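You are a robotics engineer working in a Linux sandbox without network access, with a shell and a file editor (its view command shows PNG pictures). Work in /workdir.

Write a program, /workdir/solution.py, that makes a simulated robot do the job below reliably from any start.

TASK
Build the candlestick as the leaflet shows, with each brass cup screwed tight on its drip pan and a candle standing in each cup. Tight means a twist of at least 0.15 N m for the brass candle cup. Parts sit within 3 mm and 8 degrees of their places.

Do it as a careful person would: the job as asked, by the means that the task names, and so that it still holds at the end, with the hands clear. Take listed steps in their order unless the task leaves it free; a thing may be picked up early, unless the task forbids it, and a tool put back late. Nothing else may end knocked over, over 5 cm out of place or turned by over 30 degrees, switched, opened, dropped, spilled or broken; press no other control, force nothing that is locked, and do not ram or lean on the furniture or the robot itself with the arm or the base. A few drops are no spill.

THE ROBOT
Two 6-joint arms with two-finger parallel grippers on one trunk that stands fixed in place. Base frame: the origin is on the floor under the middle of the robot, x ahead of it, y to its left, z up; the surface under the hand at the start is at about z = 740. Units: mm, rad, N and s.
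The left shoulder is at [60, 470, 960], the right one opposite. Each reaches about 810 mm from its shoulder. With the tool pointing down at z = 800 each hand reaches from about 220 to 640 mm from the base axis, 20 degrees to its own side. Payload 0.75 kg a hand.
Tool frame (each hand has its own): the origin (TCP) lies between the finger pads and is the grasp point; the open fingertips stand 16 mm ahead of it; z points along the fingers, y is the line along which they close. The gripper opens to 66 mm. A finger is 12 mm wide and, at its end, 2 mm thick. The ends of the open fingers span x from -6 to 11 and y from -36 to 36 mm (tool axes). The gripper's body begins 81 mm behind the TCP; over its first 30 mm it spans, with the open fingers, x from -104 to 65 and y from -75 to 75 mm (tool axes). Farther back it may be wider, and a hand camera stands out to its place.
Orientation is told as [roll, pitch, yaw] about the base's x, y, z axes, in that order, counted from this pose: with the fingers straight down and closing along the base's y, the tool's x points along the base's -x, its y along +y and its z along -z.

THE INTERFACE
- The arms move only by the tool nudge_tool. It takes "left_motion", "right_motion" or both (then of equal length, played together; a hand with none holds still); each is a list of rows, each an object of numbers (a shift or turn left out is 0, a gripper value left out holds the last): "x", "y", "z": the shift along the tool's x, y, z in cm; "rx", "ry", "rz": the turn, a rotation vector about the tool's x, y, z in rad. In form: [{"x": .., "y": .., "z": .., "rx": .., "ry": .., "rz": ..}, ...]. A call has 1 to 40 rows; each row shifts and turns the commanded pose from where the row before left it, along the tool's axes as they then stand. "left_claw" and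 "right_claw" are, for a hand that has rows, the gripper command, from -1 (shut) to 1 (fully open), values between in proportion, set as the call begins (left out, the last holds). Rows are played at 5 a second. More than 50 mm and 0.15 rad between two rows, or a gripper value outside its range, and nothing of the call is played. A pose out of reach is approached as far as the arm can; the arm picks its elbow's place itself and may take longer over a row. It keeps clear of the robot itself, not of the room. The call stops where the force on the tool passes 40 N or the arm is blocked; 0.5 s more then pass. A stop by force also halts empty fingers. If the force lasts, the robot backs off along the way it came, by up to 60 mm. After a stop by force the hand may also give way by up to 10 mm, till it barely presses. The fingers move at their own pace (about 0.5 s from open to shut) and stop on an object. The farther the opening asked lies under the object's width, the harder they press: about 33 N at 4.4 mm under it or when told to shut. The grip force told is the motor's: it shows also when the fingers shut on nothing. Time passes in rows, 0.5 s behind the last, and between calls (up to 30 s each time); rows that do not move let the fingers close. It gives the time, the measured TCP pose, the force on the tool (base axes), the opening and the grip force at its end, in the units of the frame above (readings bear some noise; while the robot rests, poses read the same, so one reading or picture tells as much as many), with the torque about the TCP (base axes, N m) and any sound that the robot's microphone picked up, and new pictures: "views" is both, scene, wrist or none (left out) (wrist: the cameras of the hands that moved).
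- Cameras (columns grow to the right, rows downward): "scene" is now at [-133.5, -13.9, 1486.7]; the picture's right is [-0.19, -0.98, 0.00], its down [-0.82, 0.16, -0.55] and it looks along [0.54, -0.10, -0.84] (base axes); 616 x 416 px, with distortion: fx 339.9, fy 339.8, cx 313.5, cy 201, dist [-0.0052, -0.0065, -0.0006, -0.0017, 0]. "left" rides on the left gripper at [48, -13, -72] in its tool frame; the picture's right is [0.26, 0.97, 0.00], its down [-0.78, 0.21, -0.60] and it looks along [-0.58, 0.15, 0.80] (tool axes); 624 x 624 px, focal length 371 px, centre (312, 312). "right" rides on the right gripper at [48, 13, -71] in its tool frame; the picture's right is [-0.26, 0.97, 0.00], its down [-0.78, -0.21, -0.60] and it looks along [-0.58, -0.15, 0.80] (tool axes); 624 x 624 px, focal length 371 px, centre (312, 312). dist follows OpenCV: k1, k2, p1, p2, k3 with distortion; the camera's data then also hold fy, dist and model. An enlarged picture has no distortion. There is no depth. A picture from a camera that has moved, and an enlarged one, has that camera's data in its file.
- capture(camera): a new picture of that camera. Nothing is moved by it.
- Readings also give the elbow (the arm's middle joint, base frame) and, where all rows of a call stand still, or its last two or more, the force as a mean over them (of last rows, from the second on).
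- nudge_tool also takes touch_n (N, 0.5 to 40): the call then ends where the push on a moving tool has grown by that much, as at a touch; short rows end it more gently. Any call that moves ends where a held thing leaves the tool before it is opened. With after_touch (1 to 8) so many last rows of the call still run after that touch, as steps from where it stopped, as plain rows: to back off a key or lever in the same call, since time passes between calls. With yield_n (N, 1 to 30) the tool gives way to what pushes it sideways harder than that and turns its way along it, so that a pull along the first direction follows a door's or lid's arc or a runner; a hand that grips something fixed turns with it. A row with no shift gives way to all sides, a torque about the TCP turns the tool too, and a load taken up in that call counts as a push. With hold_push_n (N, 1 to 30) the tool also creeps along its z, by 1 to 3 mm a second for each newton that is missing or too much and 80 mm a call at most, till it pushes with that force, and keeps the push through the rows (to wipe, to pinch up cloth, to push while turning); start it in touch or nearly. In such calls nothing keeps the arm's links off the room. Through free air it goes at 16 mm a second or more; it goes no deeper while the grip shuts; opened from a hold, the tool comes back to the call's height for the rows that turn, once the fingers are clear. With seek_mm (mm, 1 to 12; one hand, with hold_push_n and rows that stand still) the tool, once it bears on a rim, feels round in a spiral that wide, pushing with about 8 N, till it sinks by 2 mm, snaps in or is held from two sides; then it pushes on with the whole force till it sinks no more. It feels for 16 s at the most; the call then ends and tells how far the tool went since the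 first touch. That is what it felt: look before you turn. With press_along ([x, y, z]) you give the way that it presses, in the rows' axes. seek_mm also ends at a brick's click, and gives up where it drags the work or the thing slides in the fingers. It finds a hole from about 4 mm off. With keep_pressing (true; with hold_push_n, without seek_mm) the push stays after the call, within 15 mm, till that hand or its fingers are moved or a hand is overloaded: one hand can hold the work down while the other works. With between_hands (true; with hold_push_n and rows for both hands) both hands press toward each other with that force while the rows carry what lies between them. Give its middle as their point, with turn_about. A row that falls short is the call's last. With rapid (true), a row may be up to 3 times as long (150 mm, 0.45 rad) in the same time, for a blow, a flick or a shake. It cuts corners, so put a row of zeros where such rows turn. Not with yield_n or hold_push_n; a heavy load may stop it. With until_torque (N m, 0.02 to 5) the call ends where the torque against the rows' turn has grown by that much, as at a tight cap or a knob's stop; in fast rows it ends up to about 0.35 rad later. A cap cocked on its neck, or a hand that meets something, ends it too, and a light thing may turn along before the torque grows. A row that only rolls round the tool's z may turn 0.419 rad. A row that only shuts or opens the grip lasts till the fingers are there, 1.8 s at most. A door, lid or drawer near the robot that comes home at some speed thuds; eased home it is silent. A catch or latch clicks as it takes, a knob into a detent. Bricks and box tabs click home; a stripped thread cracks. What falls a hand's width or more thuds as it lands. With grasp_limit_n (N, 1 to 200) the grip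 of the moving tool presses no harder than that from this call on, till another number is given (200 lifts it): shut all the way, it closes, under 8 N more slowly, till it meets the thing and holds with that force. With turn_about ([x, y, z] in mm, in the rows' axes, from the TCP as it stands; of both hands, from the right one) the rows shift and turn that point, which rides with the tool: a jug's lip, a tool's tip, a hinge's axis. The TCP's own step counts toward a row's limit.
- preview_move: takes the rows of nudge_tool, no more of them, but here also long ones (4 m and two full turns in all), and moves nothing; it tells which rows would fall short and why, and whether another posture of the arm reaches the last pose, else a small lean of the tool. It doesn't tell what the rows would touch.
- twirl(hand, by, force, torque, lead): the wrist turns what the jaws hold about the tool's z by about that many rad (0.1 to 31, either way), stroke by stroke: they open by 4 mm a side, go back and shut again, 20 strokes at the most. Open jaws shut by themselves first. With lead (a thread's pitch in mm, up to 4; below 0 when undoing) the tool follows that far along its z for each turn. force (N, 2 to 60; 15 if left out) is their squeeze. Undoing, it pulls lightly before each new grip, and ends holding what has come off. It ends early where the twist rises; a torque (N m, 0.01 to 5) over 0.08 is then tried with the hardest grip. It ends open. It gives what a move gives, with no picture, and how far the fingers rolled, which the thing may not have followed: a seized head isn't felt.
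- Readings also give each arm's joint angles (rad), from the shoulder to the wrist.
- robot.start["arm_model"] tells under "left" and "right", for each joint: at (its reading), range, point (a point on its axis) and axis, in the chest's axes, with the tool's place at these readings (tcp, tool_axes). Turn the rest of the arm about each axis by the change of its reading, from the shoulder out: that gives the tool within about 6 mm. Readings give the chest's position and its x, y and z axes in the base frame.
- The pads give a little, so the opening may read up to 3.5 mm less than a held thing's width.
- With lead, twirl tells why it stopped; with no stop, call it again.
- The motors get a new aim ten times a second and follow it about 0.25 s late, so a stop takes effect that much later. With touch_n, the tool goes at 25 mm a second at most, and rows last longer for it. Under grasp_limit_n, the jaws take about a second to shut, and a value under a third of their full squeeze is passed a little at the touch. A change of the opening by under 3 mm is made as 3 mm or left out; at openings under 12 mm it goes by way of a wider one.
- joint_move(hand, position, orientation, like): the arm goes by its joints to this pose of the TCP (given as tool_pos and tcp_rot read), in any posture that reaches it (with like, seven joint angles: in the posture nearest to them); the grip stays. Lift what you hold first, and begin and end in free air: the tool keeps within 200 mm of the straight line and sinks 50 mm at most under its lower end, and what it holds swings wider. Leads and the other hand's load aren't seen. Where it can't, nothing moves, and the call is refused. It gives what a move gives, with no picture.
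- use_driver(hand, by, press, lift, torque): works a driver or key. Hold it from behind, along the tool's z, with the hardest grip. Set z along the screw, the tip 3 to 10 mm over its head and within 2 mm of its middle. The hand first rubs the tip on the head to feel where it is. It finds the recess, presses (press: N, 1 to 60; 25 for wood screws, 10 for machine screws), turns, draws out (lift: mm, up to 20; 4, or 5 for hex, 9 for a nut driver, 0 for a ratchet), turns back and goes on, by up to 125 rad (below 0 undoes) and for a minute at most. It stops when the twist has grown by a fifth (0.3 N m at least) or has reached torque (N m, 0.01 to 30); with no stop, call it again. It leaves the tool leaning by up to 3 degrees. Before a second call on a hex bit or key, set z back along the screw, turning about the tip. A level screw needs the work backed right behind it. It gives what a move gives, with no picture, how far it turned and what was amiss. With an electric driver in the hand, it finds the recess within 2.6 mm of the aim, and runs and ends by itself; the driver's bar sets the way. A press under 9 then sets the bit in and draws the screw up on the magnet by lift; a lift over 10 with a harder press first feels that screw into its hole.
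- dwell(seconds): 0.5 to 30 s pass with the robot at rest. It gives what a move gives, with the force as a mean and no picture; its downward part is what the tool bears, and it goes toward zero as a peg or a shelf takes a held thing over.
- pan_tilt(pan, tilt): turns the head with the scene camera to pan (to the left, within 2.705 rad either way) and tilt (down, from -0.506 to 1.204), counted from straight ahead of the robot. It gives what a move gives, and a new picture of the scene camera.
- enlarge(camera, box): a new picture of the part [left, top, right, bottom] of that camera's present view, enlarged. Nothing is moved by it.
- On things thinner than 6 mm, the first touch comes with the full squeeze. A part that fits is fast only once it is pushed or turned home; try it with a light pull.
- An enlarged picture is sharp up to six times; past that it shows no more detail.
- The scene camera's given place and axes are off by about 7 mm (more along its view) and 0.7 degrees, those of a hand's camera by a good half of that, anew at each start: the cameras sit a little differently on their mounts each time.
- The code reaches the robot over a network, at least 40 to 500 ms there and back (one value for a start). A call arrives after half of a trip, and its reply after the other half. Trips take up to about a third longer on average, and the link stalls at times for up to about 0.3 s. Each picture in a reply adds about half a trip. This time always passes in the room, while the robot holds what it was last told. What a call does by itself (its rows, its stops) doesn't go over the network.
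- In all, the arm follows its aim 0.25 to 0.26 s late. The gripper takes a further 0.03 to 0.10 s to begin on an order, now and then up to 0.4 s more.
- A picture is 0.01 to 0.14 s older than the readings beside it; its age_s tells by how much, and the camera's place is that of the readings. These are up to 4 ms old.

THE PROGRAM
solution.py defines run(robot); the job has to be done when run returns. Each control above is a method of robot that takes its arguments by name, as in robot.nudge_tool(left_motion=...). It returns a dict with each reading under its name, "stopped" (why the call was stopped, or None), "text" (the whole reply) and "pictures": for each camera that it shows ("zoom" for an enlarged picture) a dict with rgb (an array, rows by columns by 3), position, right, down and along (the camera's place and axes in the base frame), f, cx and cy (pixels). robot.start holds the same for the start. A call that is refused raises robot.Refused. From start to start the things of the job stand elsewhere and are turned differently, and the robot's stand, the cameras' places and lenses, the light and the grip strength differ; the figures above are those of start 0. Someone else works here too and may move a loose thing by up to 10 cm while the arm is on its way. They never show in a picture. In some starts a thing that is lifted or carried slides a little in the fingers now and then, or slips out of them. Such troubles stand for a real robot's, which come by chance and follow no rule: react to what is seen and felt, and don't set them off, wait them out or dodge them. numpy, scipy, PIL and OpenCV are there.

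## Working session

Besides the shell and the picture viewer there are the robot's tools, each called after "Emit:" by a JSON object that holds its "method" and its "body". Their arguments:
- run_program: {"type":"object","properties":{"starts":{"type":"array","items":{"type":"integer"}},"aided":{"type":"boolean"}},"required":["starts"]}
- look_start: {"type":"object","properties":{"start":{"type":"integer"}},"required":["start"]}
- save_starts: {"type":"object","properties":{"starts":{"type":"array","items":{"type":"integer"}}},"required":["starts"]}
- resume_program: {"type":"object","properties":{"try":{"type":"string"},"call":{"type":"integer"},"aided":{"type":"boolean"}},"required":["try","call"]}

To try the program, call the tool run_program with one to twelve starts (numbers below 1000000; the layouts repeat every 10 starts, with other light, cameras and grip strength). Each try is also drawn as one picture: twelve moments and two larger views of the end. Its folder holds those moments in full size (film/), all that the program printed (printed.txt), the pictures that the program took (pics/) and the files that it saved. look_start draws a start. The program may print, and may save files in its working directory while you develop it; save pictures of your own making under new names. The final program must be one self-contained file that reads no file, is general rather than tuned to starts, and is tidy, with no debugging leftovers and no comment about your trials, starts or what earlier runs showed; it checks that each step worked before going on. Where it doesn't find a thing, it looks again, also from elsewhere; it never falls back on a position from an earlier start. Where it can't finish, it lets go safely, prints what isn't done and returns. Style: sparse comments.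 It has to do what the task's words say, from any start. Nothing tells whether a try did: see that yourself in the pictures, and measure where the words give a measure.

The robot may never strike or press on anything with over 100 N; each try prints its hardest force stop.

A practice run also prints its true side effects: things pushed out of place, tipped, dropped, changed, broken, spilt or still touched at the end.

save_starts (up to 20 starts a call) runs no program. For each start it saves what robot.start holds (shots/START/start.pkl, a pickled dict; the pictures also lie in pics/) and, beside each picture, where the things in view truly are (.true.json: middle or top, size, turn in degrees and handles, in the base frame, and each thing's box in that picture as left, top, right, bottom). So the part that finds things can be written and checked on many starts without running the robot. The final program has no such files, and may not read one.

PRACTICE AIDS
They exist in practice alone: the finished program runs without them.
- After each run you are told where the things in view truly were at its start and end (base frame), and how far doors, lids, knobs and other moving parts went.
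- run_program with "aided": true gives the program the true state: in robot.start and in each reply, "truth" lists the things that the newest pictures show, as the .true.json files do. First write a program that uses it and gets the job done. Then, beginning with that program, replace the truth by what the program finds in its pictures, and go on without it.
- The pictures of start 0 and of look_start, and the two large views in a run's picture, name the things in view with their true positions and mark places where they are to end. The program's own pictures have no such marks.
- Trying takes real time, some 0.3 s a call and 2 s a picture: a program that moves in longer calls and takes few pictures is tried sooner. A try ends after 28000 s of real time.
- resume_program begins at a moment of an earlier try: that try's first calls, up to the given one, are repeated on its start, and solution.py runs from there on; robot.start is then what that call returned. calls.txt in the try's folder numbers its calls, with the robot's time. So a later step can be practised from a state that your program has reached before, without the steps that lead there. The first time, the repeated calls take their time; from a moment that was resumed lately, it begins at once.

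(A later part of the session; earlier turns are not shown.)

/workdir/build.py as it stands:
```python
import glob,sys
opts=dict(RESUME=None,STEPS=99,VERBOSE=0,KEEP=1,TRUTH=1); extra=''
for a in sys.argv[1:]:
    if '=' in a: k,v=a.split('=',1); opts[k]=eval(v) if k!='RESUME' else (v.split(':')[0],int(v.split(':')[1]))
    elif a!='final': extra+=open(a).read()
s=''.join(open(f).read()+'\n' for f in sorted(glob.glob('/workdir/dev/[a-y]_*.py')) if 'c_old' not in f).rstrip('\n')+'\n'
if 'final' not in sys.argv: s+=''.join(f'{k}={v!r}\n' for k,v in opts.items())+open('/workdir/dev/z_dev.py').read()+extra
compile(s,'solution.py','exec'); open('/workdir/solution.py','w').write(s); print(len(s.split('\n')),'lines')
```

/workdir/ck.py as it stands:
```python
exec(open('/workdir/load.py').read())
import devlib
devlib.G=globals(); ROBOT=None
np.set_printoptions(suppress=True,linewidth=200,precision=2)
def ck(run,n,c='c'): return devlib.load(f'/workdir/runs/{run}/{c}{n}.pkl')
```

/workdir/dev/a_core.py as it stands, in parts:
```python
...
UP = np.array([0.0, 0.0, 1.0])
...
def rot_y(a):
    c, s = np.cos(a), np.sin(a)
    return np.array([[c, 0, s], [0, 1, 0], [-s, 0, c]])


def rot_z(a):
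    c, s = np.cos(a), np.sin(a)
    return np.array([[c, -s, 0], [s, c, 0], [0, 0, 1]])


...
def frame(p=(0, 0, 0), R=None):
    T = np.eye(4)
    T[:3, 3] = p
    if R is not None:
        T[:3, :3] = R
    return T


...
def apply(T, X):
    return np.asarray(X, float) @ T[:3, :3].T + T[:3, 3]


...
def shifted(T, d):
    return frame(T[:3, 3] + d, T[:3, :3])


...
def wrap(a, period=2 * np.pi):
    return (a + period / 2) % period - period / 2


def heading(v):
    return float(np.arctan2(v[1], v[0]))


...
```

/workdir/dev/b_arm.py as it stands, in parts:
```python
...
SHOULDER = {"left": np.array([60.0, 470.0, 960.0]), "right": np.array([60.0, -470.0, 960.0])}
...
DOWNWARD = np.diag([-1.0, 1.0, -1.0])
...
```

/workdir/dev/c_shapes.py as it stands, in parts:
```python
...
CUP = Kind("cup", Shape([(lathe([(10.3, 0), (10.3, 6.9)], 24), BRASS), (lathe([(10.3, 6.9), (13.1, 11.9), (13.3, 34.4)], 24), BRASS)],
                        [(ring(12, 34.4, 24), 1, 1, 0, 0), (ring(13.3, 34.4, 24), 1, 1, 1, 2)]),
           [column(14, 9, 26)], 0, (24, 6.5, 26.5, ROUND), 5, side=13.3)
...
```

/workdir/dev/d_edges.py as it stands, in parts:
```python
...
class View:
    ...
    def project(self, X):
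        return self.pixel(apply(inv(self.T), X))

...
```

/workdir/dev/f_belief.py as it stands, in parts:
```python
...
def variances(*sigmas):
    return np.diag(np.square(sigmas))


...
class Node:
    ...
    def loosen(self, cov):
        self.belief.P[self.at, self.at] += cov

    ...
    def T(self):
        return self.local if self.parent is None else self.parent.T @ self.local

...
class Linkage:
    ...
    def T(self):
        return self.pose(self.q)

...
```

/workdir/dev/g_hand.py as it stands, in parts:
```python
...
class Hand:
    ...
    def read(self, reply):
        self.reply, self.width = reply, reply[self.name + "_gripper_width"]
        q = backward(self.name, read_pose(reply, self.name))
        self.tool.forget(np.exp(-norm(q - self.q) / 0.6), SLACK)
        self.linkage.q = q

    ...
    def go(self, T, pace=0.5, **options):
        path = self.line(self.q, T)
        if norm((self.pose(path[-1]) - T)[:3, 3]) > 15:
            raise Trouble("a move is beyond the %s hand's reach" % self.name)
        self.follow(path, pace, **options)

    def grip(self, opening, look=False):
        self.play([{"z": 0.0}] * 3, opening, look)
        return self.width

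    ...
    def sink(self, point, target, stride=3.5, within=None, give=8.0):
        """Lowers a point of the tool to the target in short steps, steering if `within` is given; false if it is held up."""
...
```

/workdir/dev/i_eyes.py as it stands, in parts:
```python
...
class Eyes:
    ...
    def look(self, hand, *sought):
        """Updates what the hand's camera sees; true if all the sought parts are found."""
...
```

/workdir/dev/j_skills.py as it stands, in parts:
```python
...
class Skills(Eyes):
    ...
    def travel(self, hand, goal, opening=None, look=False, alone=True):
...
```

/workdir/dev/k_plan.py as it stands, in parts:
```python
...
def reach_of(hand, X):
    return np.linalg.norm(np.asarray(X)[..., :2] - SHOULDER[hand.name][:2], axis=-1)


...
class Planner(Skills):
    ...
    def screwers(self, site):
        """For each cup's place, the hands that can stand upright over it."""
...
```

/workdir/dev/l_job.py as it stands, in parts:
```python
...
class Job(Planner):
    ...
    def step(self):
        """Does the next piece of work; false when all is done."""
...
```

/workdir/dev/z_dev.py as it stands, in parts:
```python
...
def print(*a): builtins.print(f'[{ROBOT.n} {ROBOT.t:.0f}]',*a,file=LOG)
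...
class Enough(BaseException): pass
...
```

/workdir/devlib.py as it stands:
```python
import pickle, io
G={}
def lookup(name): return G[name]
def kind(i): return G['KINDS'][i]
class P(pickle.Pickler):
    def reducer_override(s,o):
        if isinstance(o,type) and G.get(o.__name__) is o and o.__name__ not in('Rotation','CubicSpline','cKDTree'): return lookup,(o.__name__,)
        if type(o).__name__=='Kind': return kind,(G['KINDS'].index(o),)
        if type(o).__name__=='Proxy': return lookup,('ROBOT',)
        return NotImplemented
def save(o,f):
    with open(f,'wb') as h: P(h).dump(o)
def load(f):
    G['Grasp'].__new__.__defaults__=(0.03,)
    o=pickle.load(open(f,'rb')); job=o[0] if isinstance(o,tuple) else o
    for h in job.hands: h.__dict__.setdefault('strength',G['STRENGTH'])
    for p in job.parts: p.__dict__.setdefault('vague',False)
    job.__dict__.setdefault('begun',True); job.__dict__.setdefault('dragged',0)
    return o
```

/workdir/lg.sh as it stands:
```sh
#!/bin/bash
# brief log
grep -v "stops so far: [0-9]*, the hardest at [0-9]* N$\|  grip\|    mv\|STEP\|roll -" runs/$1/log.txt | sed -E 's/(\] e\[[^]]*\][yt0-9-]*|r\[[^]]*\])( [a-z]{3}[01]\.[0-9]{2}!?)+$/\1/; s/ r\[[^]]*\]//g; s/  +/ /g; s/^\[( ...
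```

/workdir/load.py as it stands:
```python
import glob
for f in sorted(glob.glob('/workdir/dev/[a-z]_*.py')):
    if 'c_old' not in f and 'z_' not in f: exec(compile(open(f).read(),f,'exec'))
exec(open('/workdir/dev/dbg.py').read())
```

View /workdir/m.png

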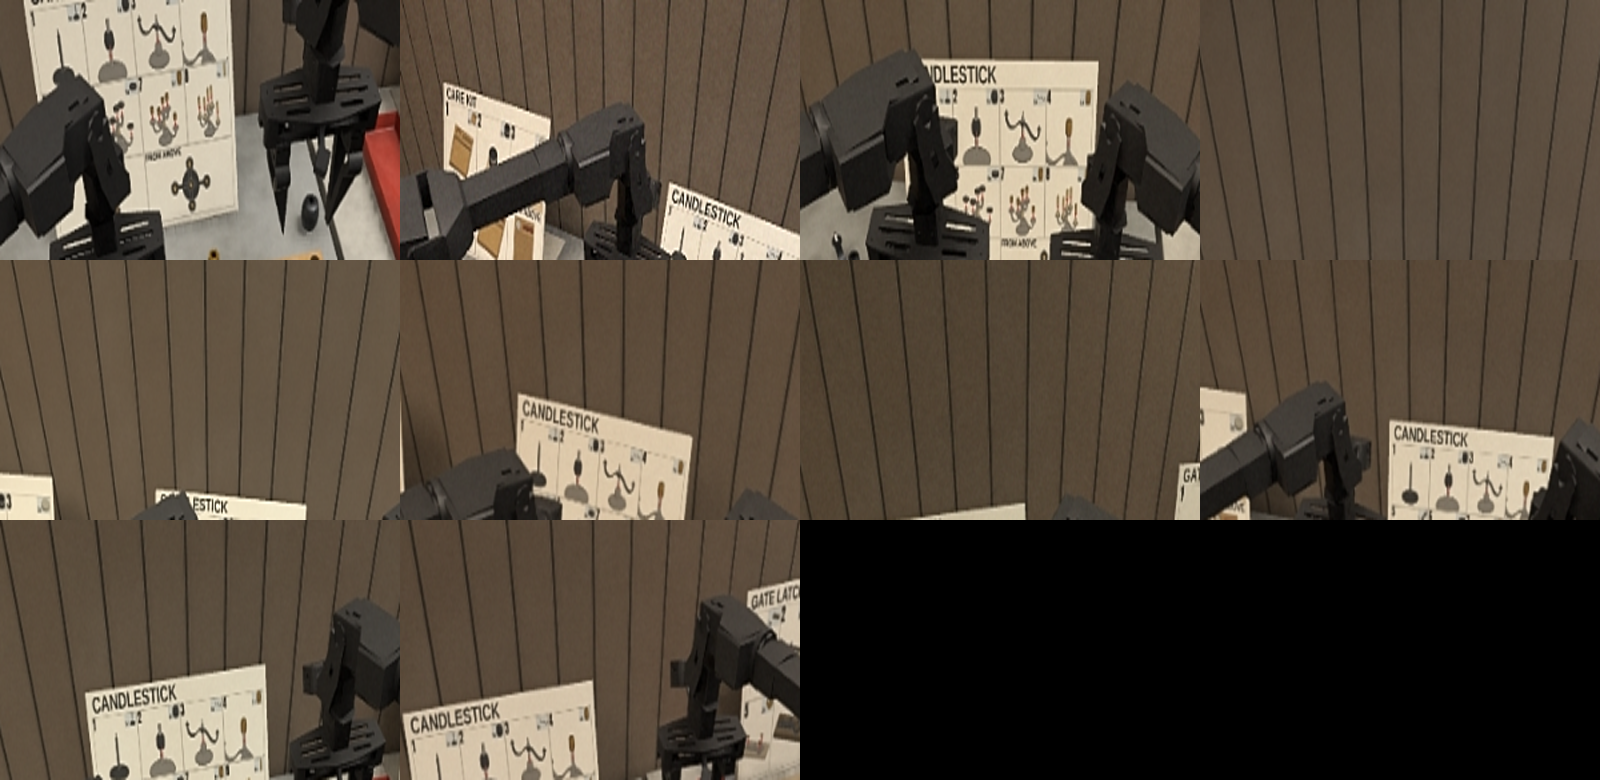

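```bash
cd /workdir; ls runs/027_start10/pics | head -8; cat > lf.py <<'EOF'
exec(open('ck.py').read())
import json,re
tiles=[]
for s in range(10,20):
    run=f'027_start{s}'
    c=min(int(re.findall(r'c(\d+)\.pkl',f)[0]) for f in glob.glob(f'runs/{run}/c*.pkl'))
    job=ck(run,c); w=job.wide; T=job.parts[-1].T
    P=apply(T,np.array([(0,210,297),(0,-210,297),(0,-210,0),(0,210,0)])@rot_y(np.pi/6).T)
    M=cv2.getPerspectiveTransform(np.float32(w.project(P)),np.float32([(0,0),(400,0),(400,280),(0,280)]))
    tiles.append(cv2.warpPerspective(w.rgb[...,::-1],M,(400,280),flags=cv2.INTER_CUBIC))
cv2.imwrite('m.png',np.vstack([np.hstack(tiles[i:i+4]+[tiles[0]*0]*(4-len(tiles[i:i+4]))) for i in (0,4,8)]))
EOF
python3 lf.py
```

```text
000_left.json
000_left.png
000_right.json
000_right.png
000_scene.json
000_scene.png
004_scene.json
004_scene.png
```

View /workdir/m.png

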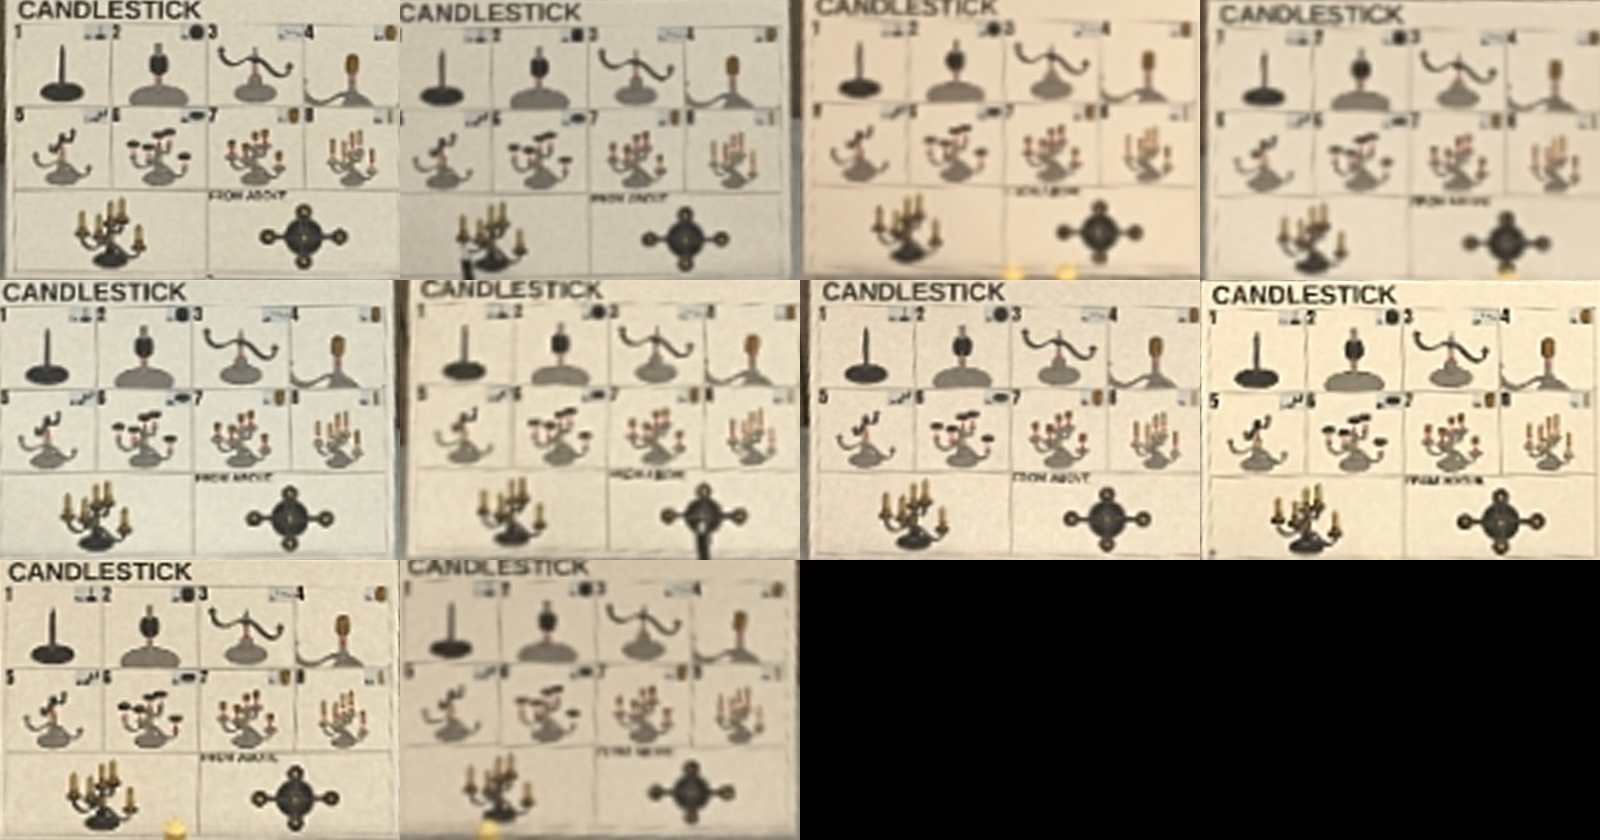

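```bash
cd /workdir; cp -r dev dev_bak5; grep STEP runs/027_start13/log.txt | awk '{print $1}' | tr -d '[' | tr '\n' ' '; echo; grep STEP runs/027_start19/log.txt | awk '{print $1}' | tr -d '[' | tr '\n' ' ';  ./lg.sh 027_start13 | awk '$1>=174 && $1<=190'
```

```text
16 36 51 68 83 96 113 128 144 160 162 177 178 188 190 191 192 193 194 195 196 
16 34 50 59 60 82 100 101 120 135 152 153 163 198 226 272 300 329 385 441 518 619 662 699 721 744 788 808 830 876 928 982 1036 1089 1137 1164 1196 1226 1252 177 look r foo0.75/150 d[ 0.4 -0.1 0. ] e[-7.1 -2.8 -0.2]y-5
177 rehearse [360.1 -51.9] -25 96.0 cpu 91
177 PICK right ball rest 0 [ 725.3 -264.5 760. ] open 58 tilt 36 q [ 0.3 -0.2 0.5 0.2 0.7 -0.4]
178 look r bal0.90/100 d[ 1.7 -0.6 0. ] e[-6.4 -4.3 0. ]y-1
178 RECOVER right None
179 PICK right ball rest 0 [ 726.6 -265.3 760. ] open 58 tilt 36 q [ 0.3 -0.2 0.5 0.2 0.7 -0.3]
180 look r bal0.94/107 d[-0. 0. 0.1] e[-6.4 -4.2 0. ]y-1
184 sink True -1.5,-0.8,8.2 -1.4,0.7,2.1 -0.1,-0.5,0.2 Fz 1.9
187 FIT ball [360.1 -51.8 762.1]
188 look r bal0.75/52 d[-3.6 0.5 1.6] e[-5.1 -3.6 0.8]y12t1 foo0.00!/0 d[-0.2 0.1 -0.1] e[-7. -2.8 -0.2]y-5
188 Trying again: the candlestick is not where it was.
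188 RECOVER right ball
189 DOWN [ 684.1 -331.2 740. ] rest 0
190 look r bal0.72/50 d[-0.4 -0.1 0. ] e[-6.2 -4.4 0.7]y13t12
190 Trying again: a move is beyond the right hand's reach.
190 RECOVER right ball
```

```bash
cd /workdir; python3 build.py STEPS=4 RESUME=027_start13:188
```

```text
2527 lines
```

Emit:
{"method": "resume_program", "body": {"try": "027_start13", "call": 188, "aided": true}}

```text
start 13: the program ran to its end; ended at 731 s after 175 calls; force stops 0; side effects: none; picture: runs/028_start13/film.png
truly, at the start (base frame, mm): candlestick foot middle [556.0, -15.0, 819.0], turned -78.0 degrees; iron ball middle [733.0, -261.0, 760.0], turned -75.0 degrees; long candle arm middle [374.0, -46.0, 769.0], turned -120.0 degrees; brass spacer middle [706.0, -192.0, 757.0], turned -45.0 degrees; short candle arm middle [671.0, 298.0, 767.0], turned -63.0 degrees; drip pan middle [439.0, 322.0, 745.0], turned 0.0 degrees; beeswax candle middle [515.0, -213.0, 779.0], turned 179.0 degrees; drip pan middle [563.0, 179.0, 745.0], turned -101.0 degrees; beeswax candle middle [395.0, -310.0, 779.0], turned -133.0 degrees; drip pan middle [366.0, 149.0, 745.0], turned 158.0 degrees; beeswax candle middle [696.0, -86.0, 779.0], turned -50.0 degrees; drip pan middle [471.0, 135.0, 745.0], turned -168.0 degrees; beeswax candle middle [480.0, -372.0, 779.0], turned -12.0 degrees; drip pan middle [552.0, 310.0, 745.0], turned -112.0 degrees; beeswax candle middle [567.0, -325.0, 779.0], turned -45.0 degrees; brass candle cup middle [454.0, -264.0, 753.0], turned -176.0 degrees
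truly, at the end (base frame, mm): candlestick foot middle [367.0, -49.0, 819.0], turned -110.0 degrees; iron ball middle [367.0, -49.0, 782.0], turned -113.0 degrees; long candle arm middle [367.0, -49.0, 800.0], turned -25.0 degrees; brass spacer middle [367.0, -49.0, 835.0], turned 67.0 degrees; short candle arm middle [367.0, -50.0, 857.0], turned -113.0 degrees; drip pan middle [439.0, 322.0, 745.0], turned 0.0 degrees; beeswax candle middle [515.0, -213.0, 779.0], turned 179.0 degrees; drip pan middle [563.0, 179.0, 745.0], turned -101.0 degrees; beeswax candle middle [395.0, -310.0, 779.0], turned -133.0 degrees; drip pan middle [366.0, 149.0, 745.0], turned 158.0 degrees; beeswax candle middle [696.0, -86.0, 779.0], turned -50.0 degrees; drip pan middle [471.0, 135.0, 745.0], turned -168.0 degrees; beeswax candle middle [480.0, -372.0, 779.0], turned -12.0 degrees; drip pan middle [552.0, 310.0, 745.0], turned -112.0 degrees; beeswax candle middle [567.0, -325.0, 779.0], turned -45.0 degrees; brass candle cup middle [442.0, -173.0, 757.0], turned 52.0 degrees
calls 363 cpu 4 undone 15
```

```bash
cd /workdir; ./lg.sh 028_start13 190 | head -70
```

```text
188 RECOVER right ball
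189 DOWN [ 559. -124. 740.] rest 0
190 look r bal0.82/56 d[0.1 0.1 0. ] e[-4.8 -3.6 0.2]y26t12
195 sink False -0.9,0.5,7.9 .. 1.1,2.0,3.5 1.6,2.4,3.4 Fz 6.4
198 look r bal0.87/68 d[ 3.3 -3.3 -0. ] e[-7.1 -2.6 0. ]y0
205 adopt: unknown []
205 PICK right ball rest 0 [ 566.1 -121.6 760. ] open 58 tilt 36 q [ 0.8 -0.4 0.9 -0.8 0.8 -1.7]
206 look r bal1.00/120 d[ 1. -0.2 0. ] e[-6.4 -2.5 -0. ]y0
211 sink True 0.9,0.5,10.0 .. 0.4,0.7,2.8 -0.2,0.3,-0.1 Fz 3.6
213 FIT ball [360. -51.5 762.1]
214 look r bal0.98/82 d[-0. 0. 0.2] e[-5.8 -2.7 0.2]y1t1 foo1.00/23 d[-0.8 -0.3 -0.4] e[-7.2 -2.6 -0.2]y-5
216 look r bal1.00/85 d[-0. -0.1 0.1] e[-5.5 -2.8 0.4]y0t1 foo1.00/21 d[-0. 0.1 -0. ] e[-7.2 -2.6 -0.2]y-5
220 sink True 0.9,-0.4,9.9 .. -0.5,0.2,0.3 -0.1,0.3,-0.4 Fz -2.7
230 sink True -0.1,0.3,28.6 .. 1.1,-0.4,1.3 1.0,-0.4,0.8 Fz 2.1
230 height 109.2 lateral [1.1 0.1]
236 sink True 0.9,-0.3,75.2 .. 0.9,-0.3,13.5 0.8,-0.5,-0.2 Fz 2.8
236 height 33.8 lateral [ 1. -0.1]
238 look r bal0.00!/0 d[ 0.4 -0.3 -0.1] e[-6.9 -2.9 0.1]y-2
239 seated (array([0., 0., 0.]), array([0., 0., 0.]))
239 PICK left long arm rest 0 [436.7 70.9 768.5] open 42.8 tilt 20 q [-0.9 -0.6 1.2 0.4 0.8 -1.1]
241 look l lon0.94/133 d[-0.2 -0.3 -0. ] e[-6.3 -2.1 -0.5]y0
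246 sink True 0.5,-0.0,8.8 .. -0.9,-0.3,-0.6 0.1,0.0,-1.0 Fz -0.7
248 FIT long arm [360.1 -51.9 802.1]
249 look l lon0.94/131 d[-0.6 0.1 -1.8] e[-6. -2.1 1. ]y0 foo1.00/27 d[-0.1 0.1 0.1] e[-6.9 -2.9 -0.2]y-5
251 look l lon0.93/124 d[ 0. -0. -0.1] e[-6.3 -2. 0.8]y-0t1 foo1.00/37 d[-0.2 -0.1 0.1] e[-6.9 -2.8 -0.2]y-5
259 sink True 0.6,0.8,10.5 .. -0.6,0.1,-0.8 -0.5,-0.1,-0.1 Fz -5.9
270 sink True -0.5,-0.0,28.9 .. 0.3,-0.2,2.2 0.0,-0.1,0.6 Fz 4.7
270 height 69.0 lateral [ 0.1 -0.1]
275 sink True 0.0,-0.1,69.0 .. -0.2,-0.1,14.1 -0.0,-0.2,0.5 Fz 6.4
275 height 0.5 lateral [ 0.1 -0.2]
277 look l lon0.96/47 d[ 0.6 -0.2 -0.1] e[-6.6 -2.9 0.8]y-0
278 seated (array([-0.1, 0. , -0.2]), array([-0.4, -0.1, -1. ]))
278 PICK right spacer rest 0 [ 700.3 -195.5 756.9] open 42 tilt 36 q [ 0.4 -0.2 0.5 -0.1 0.6 0.1]
280 look r spa0.91/105 d[ 0.1 -0.4 -0.2] e[-5.7 -3.6 -0.1]y0
289 sink True -0.1,0.8,10.3 .. -0.1,1.4,0.5 -0.3,-2.0,-1.7 Fz -1.4
291 FIT spacer [360.5 -52. 818.6]
292 look r spa0.94/48 d[0. 0. 0.5] e[-5.8 -2.5 -0.2]y-1t1 foo0.98/54 d[-0.1 0.1 -0.1] e[-6.3 -2.9 -0.2]y-4
294 look r spa0.89/51 d[ 0. -0. 0.] e[-5.7 -3. 0.6]y-1 foo0.93/54 d[-0.1 -0. 0. ] e[-6.4 -2.9 -0.2]y-4
303 sink True -0.4,0.8,11.1 .. 1.0,0.6,-1.2 0.5,1.4,-0.8 Fz -1.5
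311 sink True 0.5,1.4,28.2 .. -0.2,0.1,4.0 -0.1,0.1,-0.1 Fz 2.3
311 height 51.7 lateral [-0.1 0.1]
320 sink True -0.1,0.2,53.7 .. 0.1,0.4,1.3 0.1,0.4,1.2 Fz 11.3
320 height -0.8 lateral [-0.1 0.4]
322 look r spa0.95/59 d[-0. -0.1 -0.3] e[-6.3 -2.9 0.5]y-1
323 seated (array([ 0.1, 0. , -0.2]), array([-0.1, -0.2, -0.2]))
323 PICK left short arm rest 0 [664.4 294.6 767.4] open 42.8 tilt 28 q [-0.2 -0.5 1. -0.2 0.6 -2.6]
325 look l sho0.92/115 d[ 0.1 1.1 -0.3] e[-6.5 -3.1 0.4]y-0
330 sink True 1.6,0.0,11.4 .. -0.6,-0.0,2.2 -0.4,0.1,-1.5 Fz 2.3
332 FIT short arm [360.6 -51.9 852.7]
333 look l sho0.85/129 d[ 0.4 0.3 -2.7] e[-5. -2.8 2.7]y-1t1 foo0.92/47 d[-0.5 -0.1 0.2] e[-6.6 -2.7 -0.2]y-4
335 look l sho0.95/140 d[-0. 0. -0.6] e[-5.4 -2.5 2.6]y-1t1 foo1.00/28 d[0.1 0. 0.2] e[-6.6 -2.8 -0.1]y-4
343 sink True 0.1,-0.9,9.0 .. 0.2,0.5,-0.7 -0.1,0.0,-0.4 Fz -1.4
353 sink True -0.0,0.1,28.6 .. 0.1,0.3,3.1 0.2,-0.0,0.5 Fz 2.6
353 height 18.3 lateral [ 0.1 -0.2]
360 sink False 0.2,0.0,20.3 .. 0.7,-1.1,3.1 0.8,-1.6,2.9 Fz 14.1
360 height 0.9 lateral [-1.1 -1.4]
362 look l sho0.98/136 d[ 0.1 -0.3 -0.2] e[-6.4 -2.1 0.4]y-0
363 seated (array([-0.1, -0.2, -0.4]), array([0. , 0.1, 0.4]))
```

```bash
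cd /workdir; ls runs/027_start12 | grep -v -E "^[cko][0-9]+\.|^s[0-9]+\." ; ls runs/027_start12/film | head -20; python3 -c "
from PIL import Image
im=Image.open('runs/028_start13/film.png'); print(im.size)"
```

```text
calls.txt
film
film.png
log.txt
moves.txt
pics
printed.txt
solution.py
steps.txt
00_0s.png
01_63s.png
02_147s.png
03_210s.png
04_341s.png
05_477s.png
06_745s.png
07_1018s.png
08_1260s.png
09_1481s.png
10_1830s.png
11_2133s.png
(1280, 1000)
```

View /workdir/runs/028_start13/film.png

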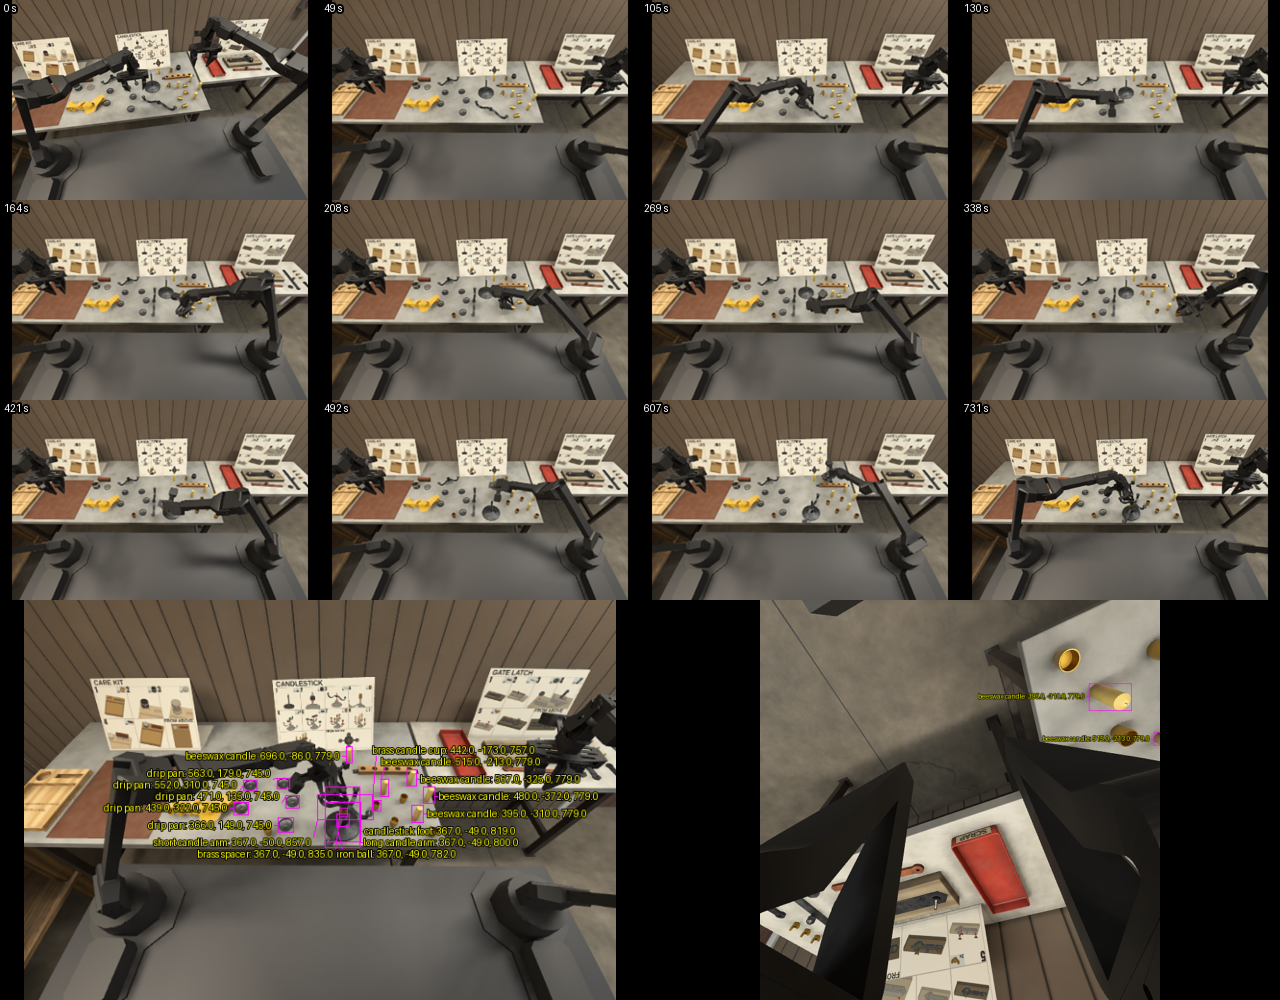

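```bash
cd /workdir; ls runs/027_start12/pics | tail -5; ls runs/027_start12/pics | grep -c true; f=$(ls runs/027_start12/pics/*.json | tail -1); head -c 600 $f; echo; cat runs/027_start12/printed.txt | tail -3; tail -3 runs/027_start12/calls.txt | cut -c1-200; python3 - <<'EOF'
import json,glob
t=json.load(open(glob.glob('/workdir/shots/3/pics/*scene.true.json')[0]))
t=t if isinstance(t,list) else t
print(str(t)[:900])
EOF
```

```text
980_right.png
989_right.json
989_right.png
991_right.json
991_right.png
0
{"position": [327.1, 85.4, 1061.2], "right": [0.4158, -0.9091, -0.0236], "down": [-0.8369, -0.3927, 0.3811], "along": [-0.3558, -0.1388, -0.9242], "f": 371.1, "cx": 312.0, "cy": 312.0, "age_s": 0.045}
calls 1018 cpu 145 undone 0
1016 2132.5 s enlarge
1017 2132.9 s enlarge
1018 2133.2 s enlarge
{'time_s': 0.0, 'things': [{'name': 'candlestick foot', 'centre': [556.0, -15.0, 819.0], 'size': [128.0, 128.0, 158.0], 'yaw': -78.0, 'tilt': 0, 'foot_top_z': [740.0, 897.0], 'box': [298, 201, 337, 251]}, {'name': 'iron ball', 'centre': [733.0, -261.0, 760.0], 'size': [41.0, 41.0, 40.0], 'yaw': -75.0, 'tilt': 0, 'foot_top_z': [740.0, 780.0]}, {'name': 'long candle arm', 'centre': [374.0, -46.0, 769.0], 'size': [260.0, 25.0, 57.0], 'yaw': -120.0, 'tilt': 0, 'foot_top_z': [740.0, 797.0], 'box': [290, 255, 374, 302]}, {'name': 'brass spacer', 'centre': [706.0, -192.0, 757.0], 'size': [26.0, 26.0, 34.0], 'yaw': -45.0, 'tilt': 0, 'foot_top_z': [740.0, 774.0], 'box': [362, 197, 369, 207]}, {'name': 'short candle arm', 'centre': [671.0, 298.0, 767.0], 'size': [188.0, 25.0, 55.0], 'yaw': -63.0, 'tilt': 0, 'foot_top_z': [740.0, 795.0], 'box': [201, 205, 251, 220]}, {'name': 'drip pan', 'centre': 
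```

```bash
cd /workdir; cat > yw.py <<'EOF'
exec(open('ck.py').read())
import re
for run in sys.argv[1:]:
    cs=sorted(int(re.findall(r'c(\d+)\.pkl',f)[0]) for f in glob.glob(f'runs/{run}/c*.pkl'))
    L=open(f'runs/{run}/log.txt').read().split('\n'); last={}; out=[]; i=0
    for c in cs:
        while i<len(L) and (not L[i].startswith('[') or int(L[i][1:].split()[0])<=c):
            for m in re.finditer(r'(foo|lon|sho)[\d.]+/\d+ d\[[^]]*\] r\[[^]]*\] e\[[^]]*\]y(-?\d+)',L[i]): last[m[1]]=int(m[2])
            i+=1
        job=ck(run,c)
        if not job.slots[2].part: continue
        y=lambda p,k: np.degrees(heading(p.T[:3,0]))-last.get(k,0)
        f=y(job.foot,'foo')
        if not job.slots[5].part or not out: f0=f
        out.append('%.0f/%s'%(wrap(y(job.slots[2].part,'lon')-f0,90), '%.0f'%wrap(y(job.slots[4].part,'sho')-f0,90) if job.slots[4].part else '-'))
    print(run[-2:],' '.join(out))
EOF
python3 yw.py 027_start1{0,1,2,4,5,6,7,8,9}
```

```text
10 4/- 4/- 4/2 4/2 4/2 3/2 3/1 3/1 3/-1 0/-3 -1/-4 -0/-6 -1/-7 -1/-7 -1/-7 -1/-7 -1/-7 -1/-7 -1/-7 -1/-7
11 4/- 4/- 5/4 5/4 4/4 4/4 4/4 4/4 4/4 4/4 3/-0 3/-0 3/-0 2/-0 2/-1 1/-1 1/-1 1/-1 1/-1 2/0 2/-0 2/-1 1/-0 1/-0 2/-0 2/-0
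12 -0/- -1/- -1/1 -1/1 -0/1 -0/1 -0/1 -1/0 1/1 1/0 1/-3 0/-1 0/-3 0/-3 1/-3 -0/-3 0/-3 -0/-4
14 1/- 1/- 1/1 2/1 2/1 2/1 2/1 2/-0 2/-0 -1/-1 -0/-3 1/-5 -1/-4 -0/-5 -0/-5 -0/-5 -0/-5 -1/-5 -1/-5 -1/-5
15 -2/- -2/- -2/-1 -2/-1 -2/-1 -3/-0 -3/0 -3/0 -3/0 -2/-1 -3/-1 -5/-1 -5/-2 -4/-1 -5/-1 -6/-0 -5/-1 -5/-0 -5/-0 -5/-0
16 0/- 0/- 0/0 -0/1 -1/-0 -1/-0 -1/-0 -1/0 -1/0 -0/0 -1/0 -1/-1 -1/-2 -1/-2 -1/-3 -2/-3 -2/-4 -2/-3 -1/-3 -2/-4
17 -0/- -0/- -0/-0 -0/-0 -1/-0 -0/0 -1/-1 -1/-0 -1/-0 -2/-1 -5/-1 -4/1 -5/-0 -5/-0 -5/-1 -5/-1 -5/-0 -5/-0 -5/-1
18 -1/- -1/- -1/- -1/-1 -1/-1 -1/-1 -1/-1 -1/-1 -1/0 -3/-1 -3/-1 -3/0 -4/-2 -5/-3 -5/-3 -5/-3 -5/-3 -5/-3 -5/-3 -5/-3
19 0/- -0/- -0/- -0/- 0/-0 -0/-0 0/-0 -0/-1 -0/-2 0/-1 -2/1 -3/-2 -3/-5 -3/-2 -3/-2 -4/-2 -4/-2 -4/-3 -4/-3 -3/-2
```

```bash
cd /workdir; grep -E "STEP|SCREW|FIT candle" runs/027_start10/log.txt | cut -c1-60 | tail -24 | head -16; cat > x_play.py <<'EOF'

def yaws(tag):
    ROBOT.capture(camera='scene')
    t={x['name']:x for x in ROBOT.truth}; f=t['candlestick foot']
    print(tag,'foot',f['yaw'],f['centre'][:2],[(n[:6],wrap(t[n]['yaw']-f['yaw'],90),t[n]['tilt']) for n in ('iron ball','long candle arm','brass spacer','short candle arm') if n in t])
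def swing(job,slot,angles):
    part=slot.part
    hand = min(job.screwers(job.foot.T)[slot] or job.hands, key=lambda h: reach_of(h, part.middle))
    over = apply(part.T, UP * (CUP.height + 32)); c=job.foot.T[:3,3]
    az=heading(over - SHOULDER[hand.name]); az+=wrap(heading(over-c)-az,np.pi)
    job.travel(hand, frame(over, rot_z(az) @ DOWNWARD), 36, look=True); job.look(hand,part,slot.carrier.part)
    axis=-hand.flange.local[:3,3]
    hand.go(shifted(hand.T, apply(part.T,UP*36)-apply(hand.T,axis))); hand.sink(axis,apply(part.T,UP*31),within=1.2); hand.grip(29)
    G=hand.T; yaws('start')
    for a in angles:
        hand.go(frame(c,rot_z(np.radians(a)))@frame(-c)@G,0.2,free=False)
        yaws('%d got %.1f F %s'%(a,np.degrees(wrap(heading(apply(hand.T,axis)-c)-heading(apply(G,axis)-c))),hand.reply[hand.name+'_ft_force']))
    hand.grip(36); hand.go(shifted(hand.T,50*UP)); yaws('end')
def main(job):
    yaws('begin')
    cups=[s for s in job.slots if s.kind is CUP]
    swing(job,cups[0],(4,8,12,16,20,16,12,8,4,0,-4,4))
    swing(job,cups[2],(4,8,12,16,20,24,16,12,8,4,0,-4,4))
    raise Enough()
EOF
```

```text
[477 927] STEP cpu 107 wall 1687 rss 178
[497 960] STEP cpu 109 wall 1745 rss 178
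[503 973] SCREW [310.4  70.4 819.1]
[547 1082] STEP cpu 110 wall 2020 rss 178
[558 1101] SCREW [ 328.8 -164.1  819. ]
[594 1199] STEP cpu 113 wall 2319 rss 178
[601 1213] SCREW [404.6 -45.5 866.1]
[645 1317] STEP cpu 117 wall 2578 rss 178
[652 1332] SCREW [240.2 -43.4 866.7]
[694 1432] STEP cpu 120 wall 2848 rss 178
[703 1449] SCREW [322.6 -45.8 887.3]
[752 1570] STEP cpu 122 wall 3197 rss 178
[759 1582] FIT candle [318.   71.5 832.3]
[775 1609] STEP cpu 124 wall 3260 rss 178
[794 1642] FIT candle [317.9  69.9 835. ]
[818 1682] STEP cpu 126 wall 3366 rss 178
```

```bash
cd /workdir; python3 - <<'EOF'
s=open('x_play.py').read()
s=s[:s.index('def main')]+'''def main(job):
    yaws('begin')
    cups=[s for s in job.slots if s.kind is CUP]
    swing(job,cups[0],(4,8,12,16,20,16,12,8,4,0,-4,3))
    swing(job,cups[2],(5,10,15,20,25,20,15,10,5,0,7))
    job.foot.loosen(variances(1,1,0,0,0,0.1))
    job.step(); yaws('after top cup')
    swing(job,cups[0],(4,8,12,8,4,0))
    swing(job,cups[2],(4,8,12,8,4,0))
    raise Enough()
'''
open('x_play.py','w').write(s)
EOF
python3 build.py STEPS=200 RESUME=027_start10:694 x_play.py
```

```text
2555 lines
```

Emit:
{"method": "resume_program", "body": {"try": "027_start10", "call": 694, "aided": true}}

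```text
start 10: the program ran to its end; ended at 1704 s after 172 calls; force stops 0; side effects: none; picture: runs/029_start10/film.png
truly, at the start (base frame, mm): candlestick foot middle [556.0, -27.0, 819.0], turned -9.0 degrees; iron ball middle [675.0, -402.0, 760.0], turned 21.0 degrees; long candle arm middle [310.0, -45.0, 769.0], turned -90.0 degrees; brass spacer middle [622.0, -161.0, 757.0], turned -176.0 degrees; short candle arm middle [377.0, 124.0, 767.0], turned 175.0 degrees; drip pan middle [345.0, 299.0, 745.0], turned 69.0 degrees; beeswax candle middle [377.0, -75.0, 779.0], turned -37.0 degrees; drip pan middle [626.0, 253.0, 745.0], turned -19.0 degrees; beeswax candle middle [344.0, -312.0, 779.0], turned 104.0 degrees; drip pan middle [529.0, 264.0, 745.0], turned 25.0 degrees; beeswax candle middle [526.0, -342.0, 779.0], turned -162.0 degrees; drip pan middle [387.0, 200.0, 745.0], turned 64.0 degrees; beeswax candle middle [481.0, -221.0, 779.0], turned -45.0 degrees; drip pan middle [534.0, 181.0, 745.0], turned -3.0 degrees; beeswax candle middle [517.0, -134.0, 779.0], turned -18.0 degrees; brass candle cup middle [404.0, 29.0, 753.0], turned -19.0 degrees
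truly, at the end (base frame, mm): candlestick foot middle [327.0, -44.0, 819.0], turned 15.0 degrees; iron ball middle [327.0, -45.0, 782.0], turned -162.0 degrees; long candle arm middle [327.0, -44.0, 800.0], turned -79.0 degrees; brass spacer middle [327.0, -44.0, 835.0], turned -77.0 degrees; short candle arm middle [327.0, -44.0, 856.0], turned -163.0 degrees; drip pan middle [327.0, -45.0, 889.0], turned 27.0 degrees; beeswax candle middle [410.0, -264.0, 779.0], turned -68.0 degrees; drip pan middle [249.0, -68.0, 869.0], turned -11.0 degrees; beeswax candle middle [344.0, -312.0, 779.0], turned 104.0 degrees; drip pan middle [406.0, -22.0, 869.0], turned -168.0 degrees; beeswax candle middle [526.0, -342.0, 779.0], turned -162.0 degrees; drip pan middle [349.0, -161.0, 821.0], turned 47.0 degrees; beeswax candle middle [481.0, -221.0, 779.0], turned -45.0 degrees; drip pan middle [304.0, 71.0, 821.0], turned 129.0 degrees; beeswax candle middle [517.0, -134.0, 779.0], turned -18.0 degrees; brass candle cup middle [304.0, 71.0, 836.0], turned 174.0 degrees
calls 866 cpu 5 undone 5
```

```bash
cd /workdir; grep -E "foot|Trace|Error|Trying|Stop" runs/029_start10/log.txt | sed -E "s/'//g; s/iron b/b/; s/long c/L/; s/brass /s/; s/short /S/" | cut -c1-170
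```

```text
[695 1432] begin foot 3.0 [317.0, -43.0] [(b, 3.0, 0), (L, -1.0, 0), (s, 0.0, 0), (S, -5.0, 0)]
[703 1447] start foot 3.0 [317.0, -43.0] [(b, 3.0, 0), (L, -1.0, 0), (s, 0.0, 0), (S, -5.0, 0)]
[705 1449] 4 got 3.8 F [-8.1, -7.4, 0.2] foot 3.0 [317.0, -43.0] [(b, 3.0, 0), (L, 2.0, 0), (s, 2.0, 0), (S, -2.0, 0)]
[707 1451] 8 got 7.4 F [-7.3, -7.7, 1.4] foot 3.0 [317.0, -43.0] [(b, 3.0, 0), (L, 5.0, 0), (s, 6.0, 0), (S, 1.0, 0)]
[709 1453] 12 got 9.7 F [-12.0, -10.5, 4.2] foot 3.0 [317.0, -43.0] [(b, 3.0, 0), (L, 7.0, 0), (s, 6.0, 0), (S, 2.0, 0)]
[711 1455] 16 got 12.6 F [-15.6, -13.5, 5.8] foot 4.0 [318.0, -43.0] [(b, 4.0, 0), (L, 9.0, 0), (s, 7.0, 0), (S, 2.0, 0)]
[713 1456] 20 got 17.5 F [-15.0, -12.1, 5.7] foot 8.0 [321.0, -43.0] [(b, 4.0, 0), (L, 8.0, 0), (s, 6.0, 0), (S, 1.0, 0)]
[715 1458] 16 got 15.4 F [6.6, 8.7, -3.1] foot 8.0 [321.0, -43.0] [(b, 4.0, 0), (L, 7.0, 0), (s, 4.0, 0), (S, -1.0, 0)]
[717 1460] 12 got 12.1 F [7.8, 7.2, -3.1] foot 8.0 [321.0, -43.0] [(b, 3.0, 0), (L, 5.0, 0), (s, 3.0, 0), (S, -2.0, 0)]
[719 1462] 8 got 8.4 F [7.8, 8.2, -3.4] foot 8.0 [321.0, -43.0] [(b, 3.0, 0), (L, 1.0, 0), (s, -1.0, 0), (S, -6.0, 0)]
[721 1464] 4 got 5.2 F [8.2, 7.0, -3.4] foot 8.0 [321.0, -43.0] [(b, 3.0, 0), (L, -2.0, 0), (s, -4.0, 0), (S, -6.0, 0)]
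[723 1466] 0 got 0.9 F [8.1, 9.1, -2.6] foot 8.0 [321.0, -43.0] [(b, 3.0, 0), (L, -6.0, 0), (s, -6.0, 0), (S, -6.0, 0)]
[725 1468] -4 got -1.0 F [13.1, 10.5, -3.3] foot 8.0 [321.0, -43.0] [(b, 3.0, 0), (L, -8.0, 0), (s, -6.0, 0), (S, -6.0, 0)]
[727 1470] 3 got 2.5 F [-7.0, -6.0, 1.8] foot 8.0 [321.0, -43.0] [(b, 3.0, 0), (L, -6.0, 0), (s, -4.0, 0), (S, -4.0, 0)]
[730 1474] end foot 8.0 [321.0, -43.0] [(b, 3.0, 0), (L, -6.0, 0), (s, -4.0, 0), (S, -4.0, 0)]
[737 1485] start foot 8.0 [321.0, -43.0] [(b, 3.0, 0), (L, -6.0, 0), (s, -4.0, 0), (S, -4.0, 0)]
[739 1487] 5 got 3.8 F [-11.0, -15.4, -2.5] foot 8.0 [321.0, -43.0] [(b, 3.0, 0), (L, -6.0, 0), (s, -4.0, 0), (S, -1.0, 0)]
[741 1489] 10 got 9.6 F [-11.8, -16.9, -2.7] foot 8.0 [321.0, -43.0] [(b, 3.0, 0), (L, -6.0, 0), (s, -4.0, 0), (S, 5.0, 0)]
[743 1490] 15 got 11.1 F [-12.3, -19.1, -2.5] foot 8.0 [321.0, -43.0] [(b, 3.0, 0), (L, -6.0, 0), (s, -4.0, 0), (S, 7.0, 0)]
[745 1492] 20 got 12.4 F [-7.6, -15.9, 0.1] foot 8.0 [321.0, -43.0] [(b, 3.0, 0), (L, -5.0, 0), (s, -3.0, 0), (S, 7.0, 0)]
[747 1494] 25 got 14.8 F [-10.2, -24.6, -2.0] foot 10.0 [322.0, -42.0] [(b, 3.0, 0), (L, -6.0, 0), (s, -4.0, 0), (S, 7.0, 0)]
[749 1496] 20 got 13.8 F [17.1, 17.1, 0.1] foot 10.0 [322.0, -42.0] [(b, 3.0, 0), (L, -6.0, 0), (s, -4.0, 0), (S, 7.0, 0)]
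[751 1498] 15 got 13.3 F [15.6, 17.6, 1.5] foot 10.0 [322.0, -42.0] [(b, 3.0, 0), (L, -6.0, 0), (s, -4.0, 0), (S, 6.0, 0)]
[753 1500] 10 got 10.3 F [14.0, 18.9, 0.4] foot 10.0 [322.0, -42.0] [(b, 3.0, 0), (L, -6.0, 0), (s, -4.0, 0), (S, 5.0, 0)]
[755 1502] 5 got 6.0 F [9.6, 13.8, 0.3] foot 10.0 [322.0, -42.0] [(b, 3.0, 0), (L, -6.0, 0), (s, -4.0, 0), (S, 0.0, 0)]
[757 1504] 0 got 1.1 F [13.6, 17.9, 1.5] foot 10.0 [322.0, -42.0] [(b, 3.0, 0), (L, -6.0, 0), (s, -4.0, 0), (S, -5.0, 0)]
[759 1506] 7 got 6.2 F [-11.9, -16.3, -2.5] foot 10.0 [322.0, -42.0] [(b, 3.0, 0), (L, -6.0, 0), (s, -4.0, 0), (S, -1.0, 0)]
[762 1510] end foot 10.0 [322.0, -42.0] [(b, 3.0, 0), (L, -6.0, 0), (s, -4.0, 0), (S, 0.0, 0)]
[824 1655] after top cup foot 9.0 [322.0, -41.0] [(b, 3.0, 0), (L, -6.0, 0), (s, -4.0, 0), (S, 0.0, 0)]
[830 1664] start foot 9.0 [322.0, -41.0] [(b, 3.0, 0), (L, -6.0, 0), (s, -4.0, 0), (S, 0.0, 0)]
[832 1666] 4 got 1.2 F [-13.4, -9.0, 1.2] foot 9.0 [322.0, -41.0] [(b, 3.0, 0), (L, -6.0, 0), (s, -4.0, 0), (S, 0.0, 0)]
[834 1668] 8 got 4.0 F [-16.0, -10.7, 2.3] foot 11.0 [323.0, -42.0] [(b, 3.0, 0), (L, -6.0, 0), (s, -4.0, 0), (S, 0.0, 0)]
[836 1670] 12 got 8.1 F [-16.1, -9.5, 1.3] foot 14.0 [325.0, -42.0] [(b, 2.0, 0), (L, -5.0, 0), (s, -3.0, 0), (S, 0.0, 0)]
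[838 1672] 8 got 7.9 F [4.2, 4.6, -3.2] foot 14.0 [325.0, -42.0] [(b, 3.0, 0), (L, -5.0, 0), (s, -3.0, 0), (S, 0.0, 0)]
[840 1674] 4 got 6.5 F [12.1, 8.8, -5.0] foot 14.0 [325.0, -43.0] [(b, 2.0, 0), (L, -5.0, 0), (s, -3.0, 0), (S, 0.0, 0)]
[842 1675] 0 got 3.4 F [14.5, 8.0, -3.6] foot 11.0 [323.0, -44.0] [(b, 3.0, 0), (L, -4.0, 0), (s, -3.0, 0), (S, 1.0, 0)]
[845 1680] end foot 11.0 [323.0, -44.0] [(b, 3.0, 0), (L, -4.0, 0), (s, -3.0, 0), (S, 1.0, 0)]
[851 1689] start foot 11.0 [323.0, -44.0] [(b, 3.0, 0), (L, -4.0, 0), (s, -3.0, 0), (S, 1.0, 0)]
[853 1691] 4 got 0.7 F [-15.9, -22.9, 5.0] foot 11.0 [323.0, -44.0] [(b, 3.0, 0), (L, -4.0, 0), (s, -3.0, 0), (S, 1.0, 0)]
[855 1693] 8 got 2.0 F [-14.5, -24.3, 3.6] foot 13.0 [325.0, -44.0] [(b, 3.0, 0), (L, -5.0, 0), (s, -3.0, 0), (S, 1.0, 0)]
[857 1695] 12 got 4.0 F [-11.6, -23.0, 2.9] foot 15.0 [327.0, -44.0] [(b, 3.0, 0), (L, -4.0, 0), (s, -2.0, 0), (S, 1.0, 0)]
[859 1697] 8 got 3.8 F [17.0, 15.5, 1.5] foot 15.0 [327.0, -44.0] [(b, 3.0, 0), (L, -4.0, 0), (s, -2.0, 0), (S, 2.0, 0)]
[861 1698] 4 got 3.5 F [11.1, 13.7, 0.2] foot 15.0 [327.0, -44.0] [(b, 3.0, 0), (L, -4.0, 0), (s, -2.0, 0), (S, 2.0, 0)]
[863 1700] 0 got 1.4 F [12.4, 18.9, 0.3] foot 15.0 [327.0, -44.0] [(b, 3.0, 0), (L, -4.0, 0), (s, -2.0, 0), (S, 2.0, 0)]
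[866 1704] end foot 15.0 [327.0, -44.0] [(b, 3.0, 0), (L, -4.0, 0), (s, -2.0, 0), (S, 2.0, 0)]
```

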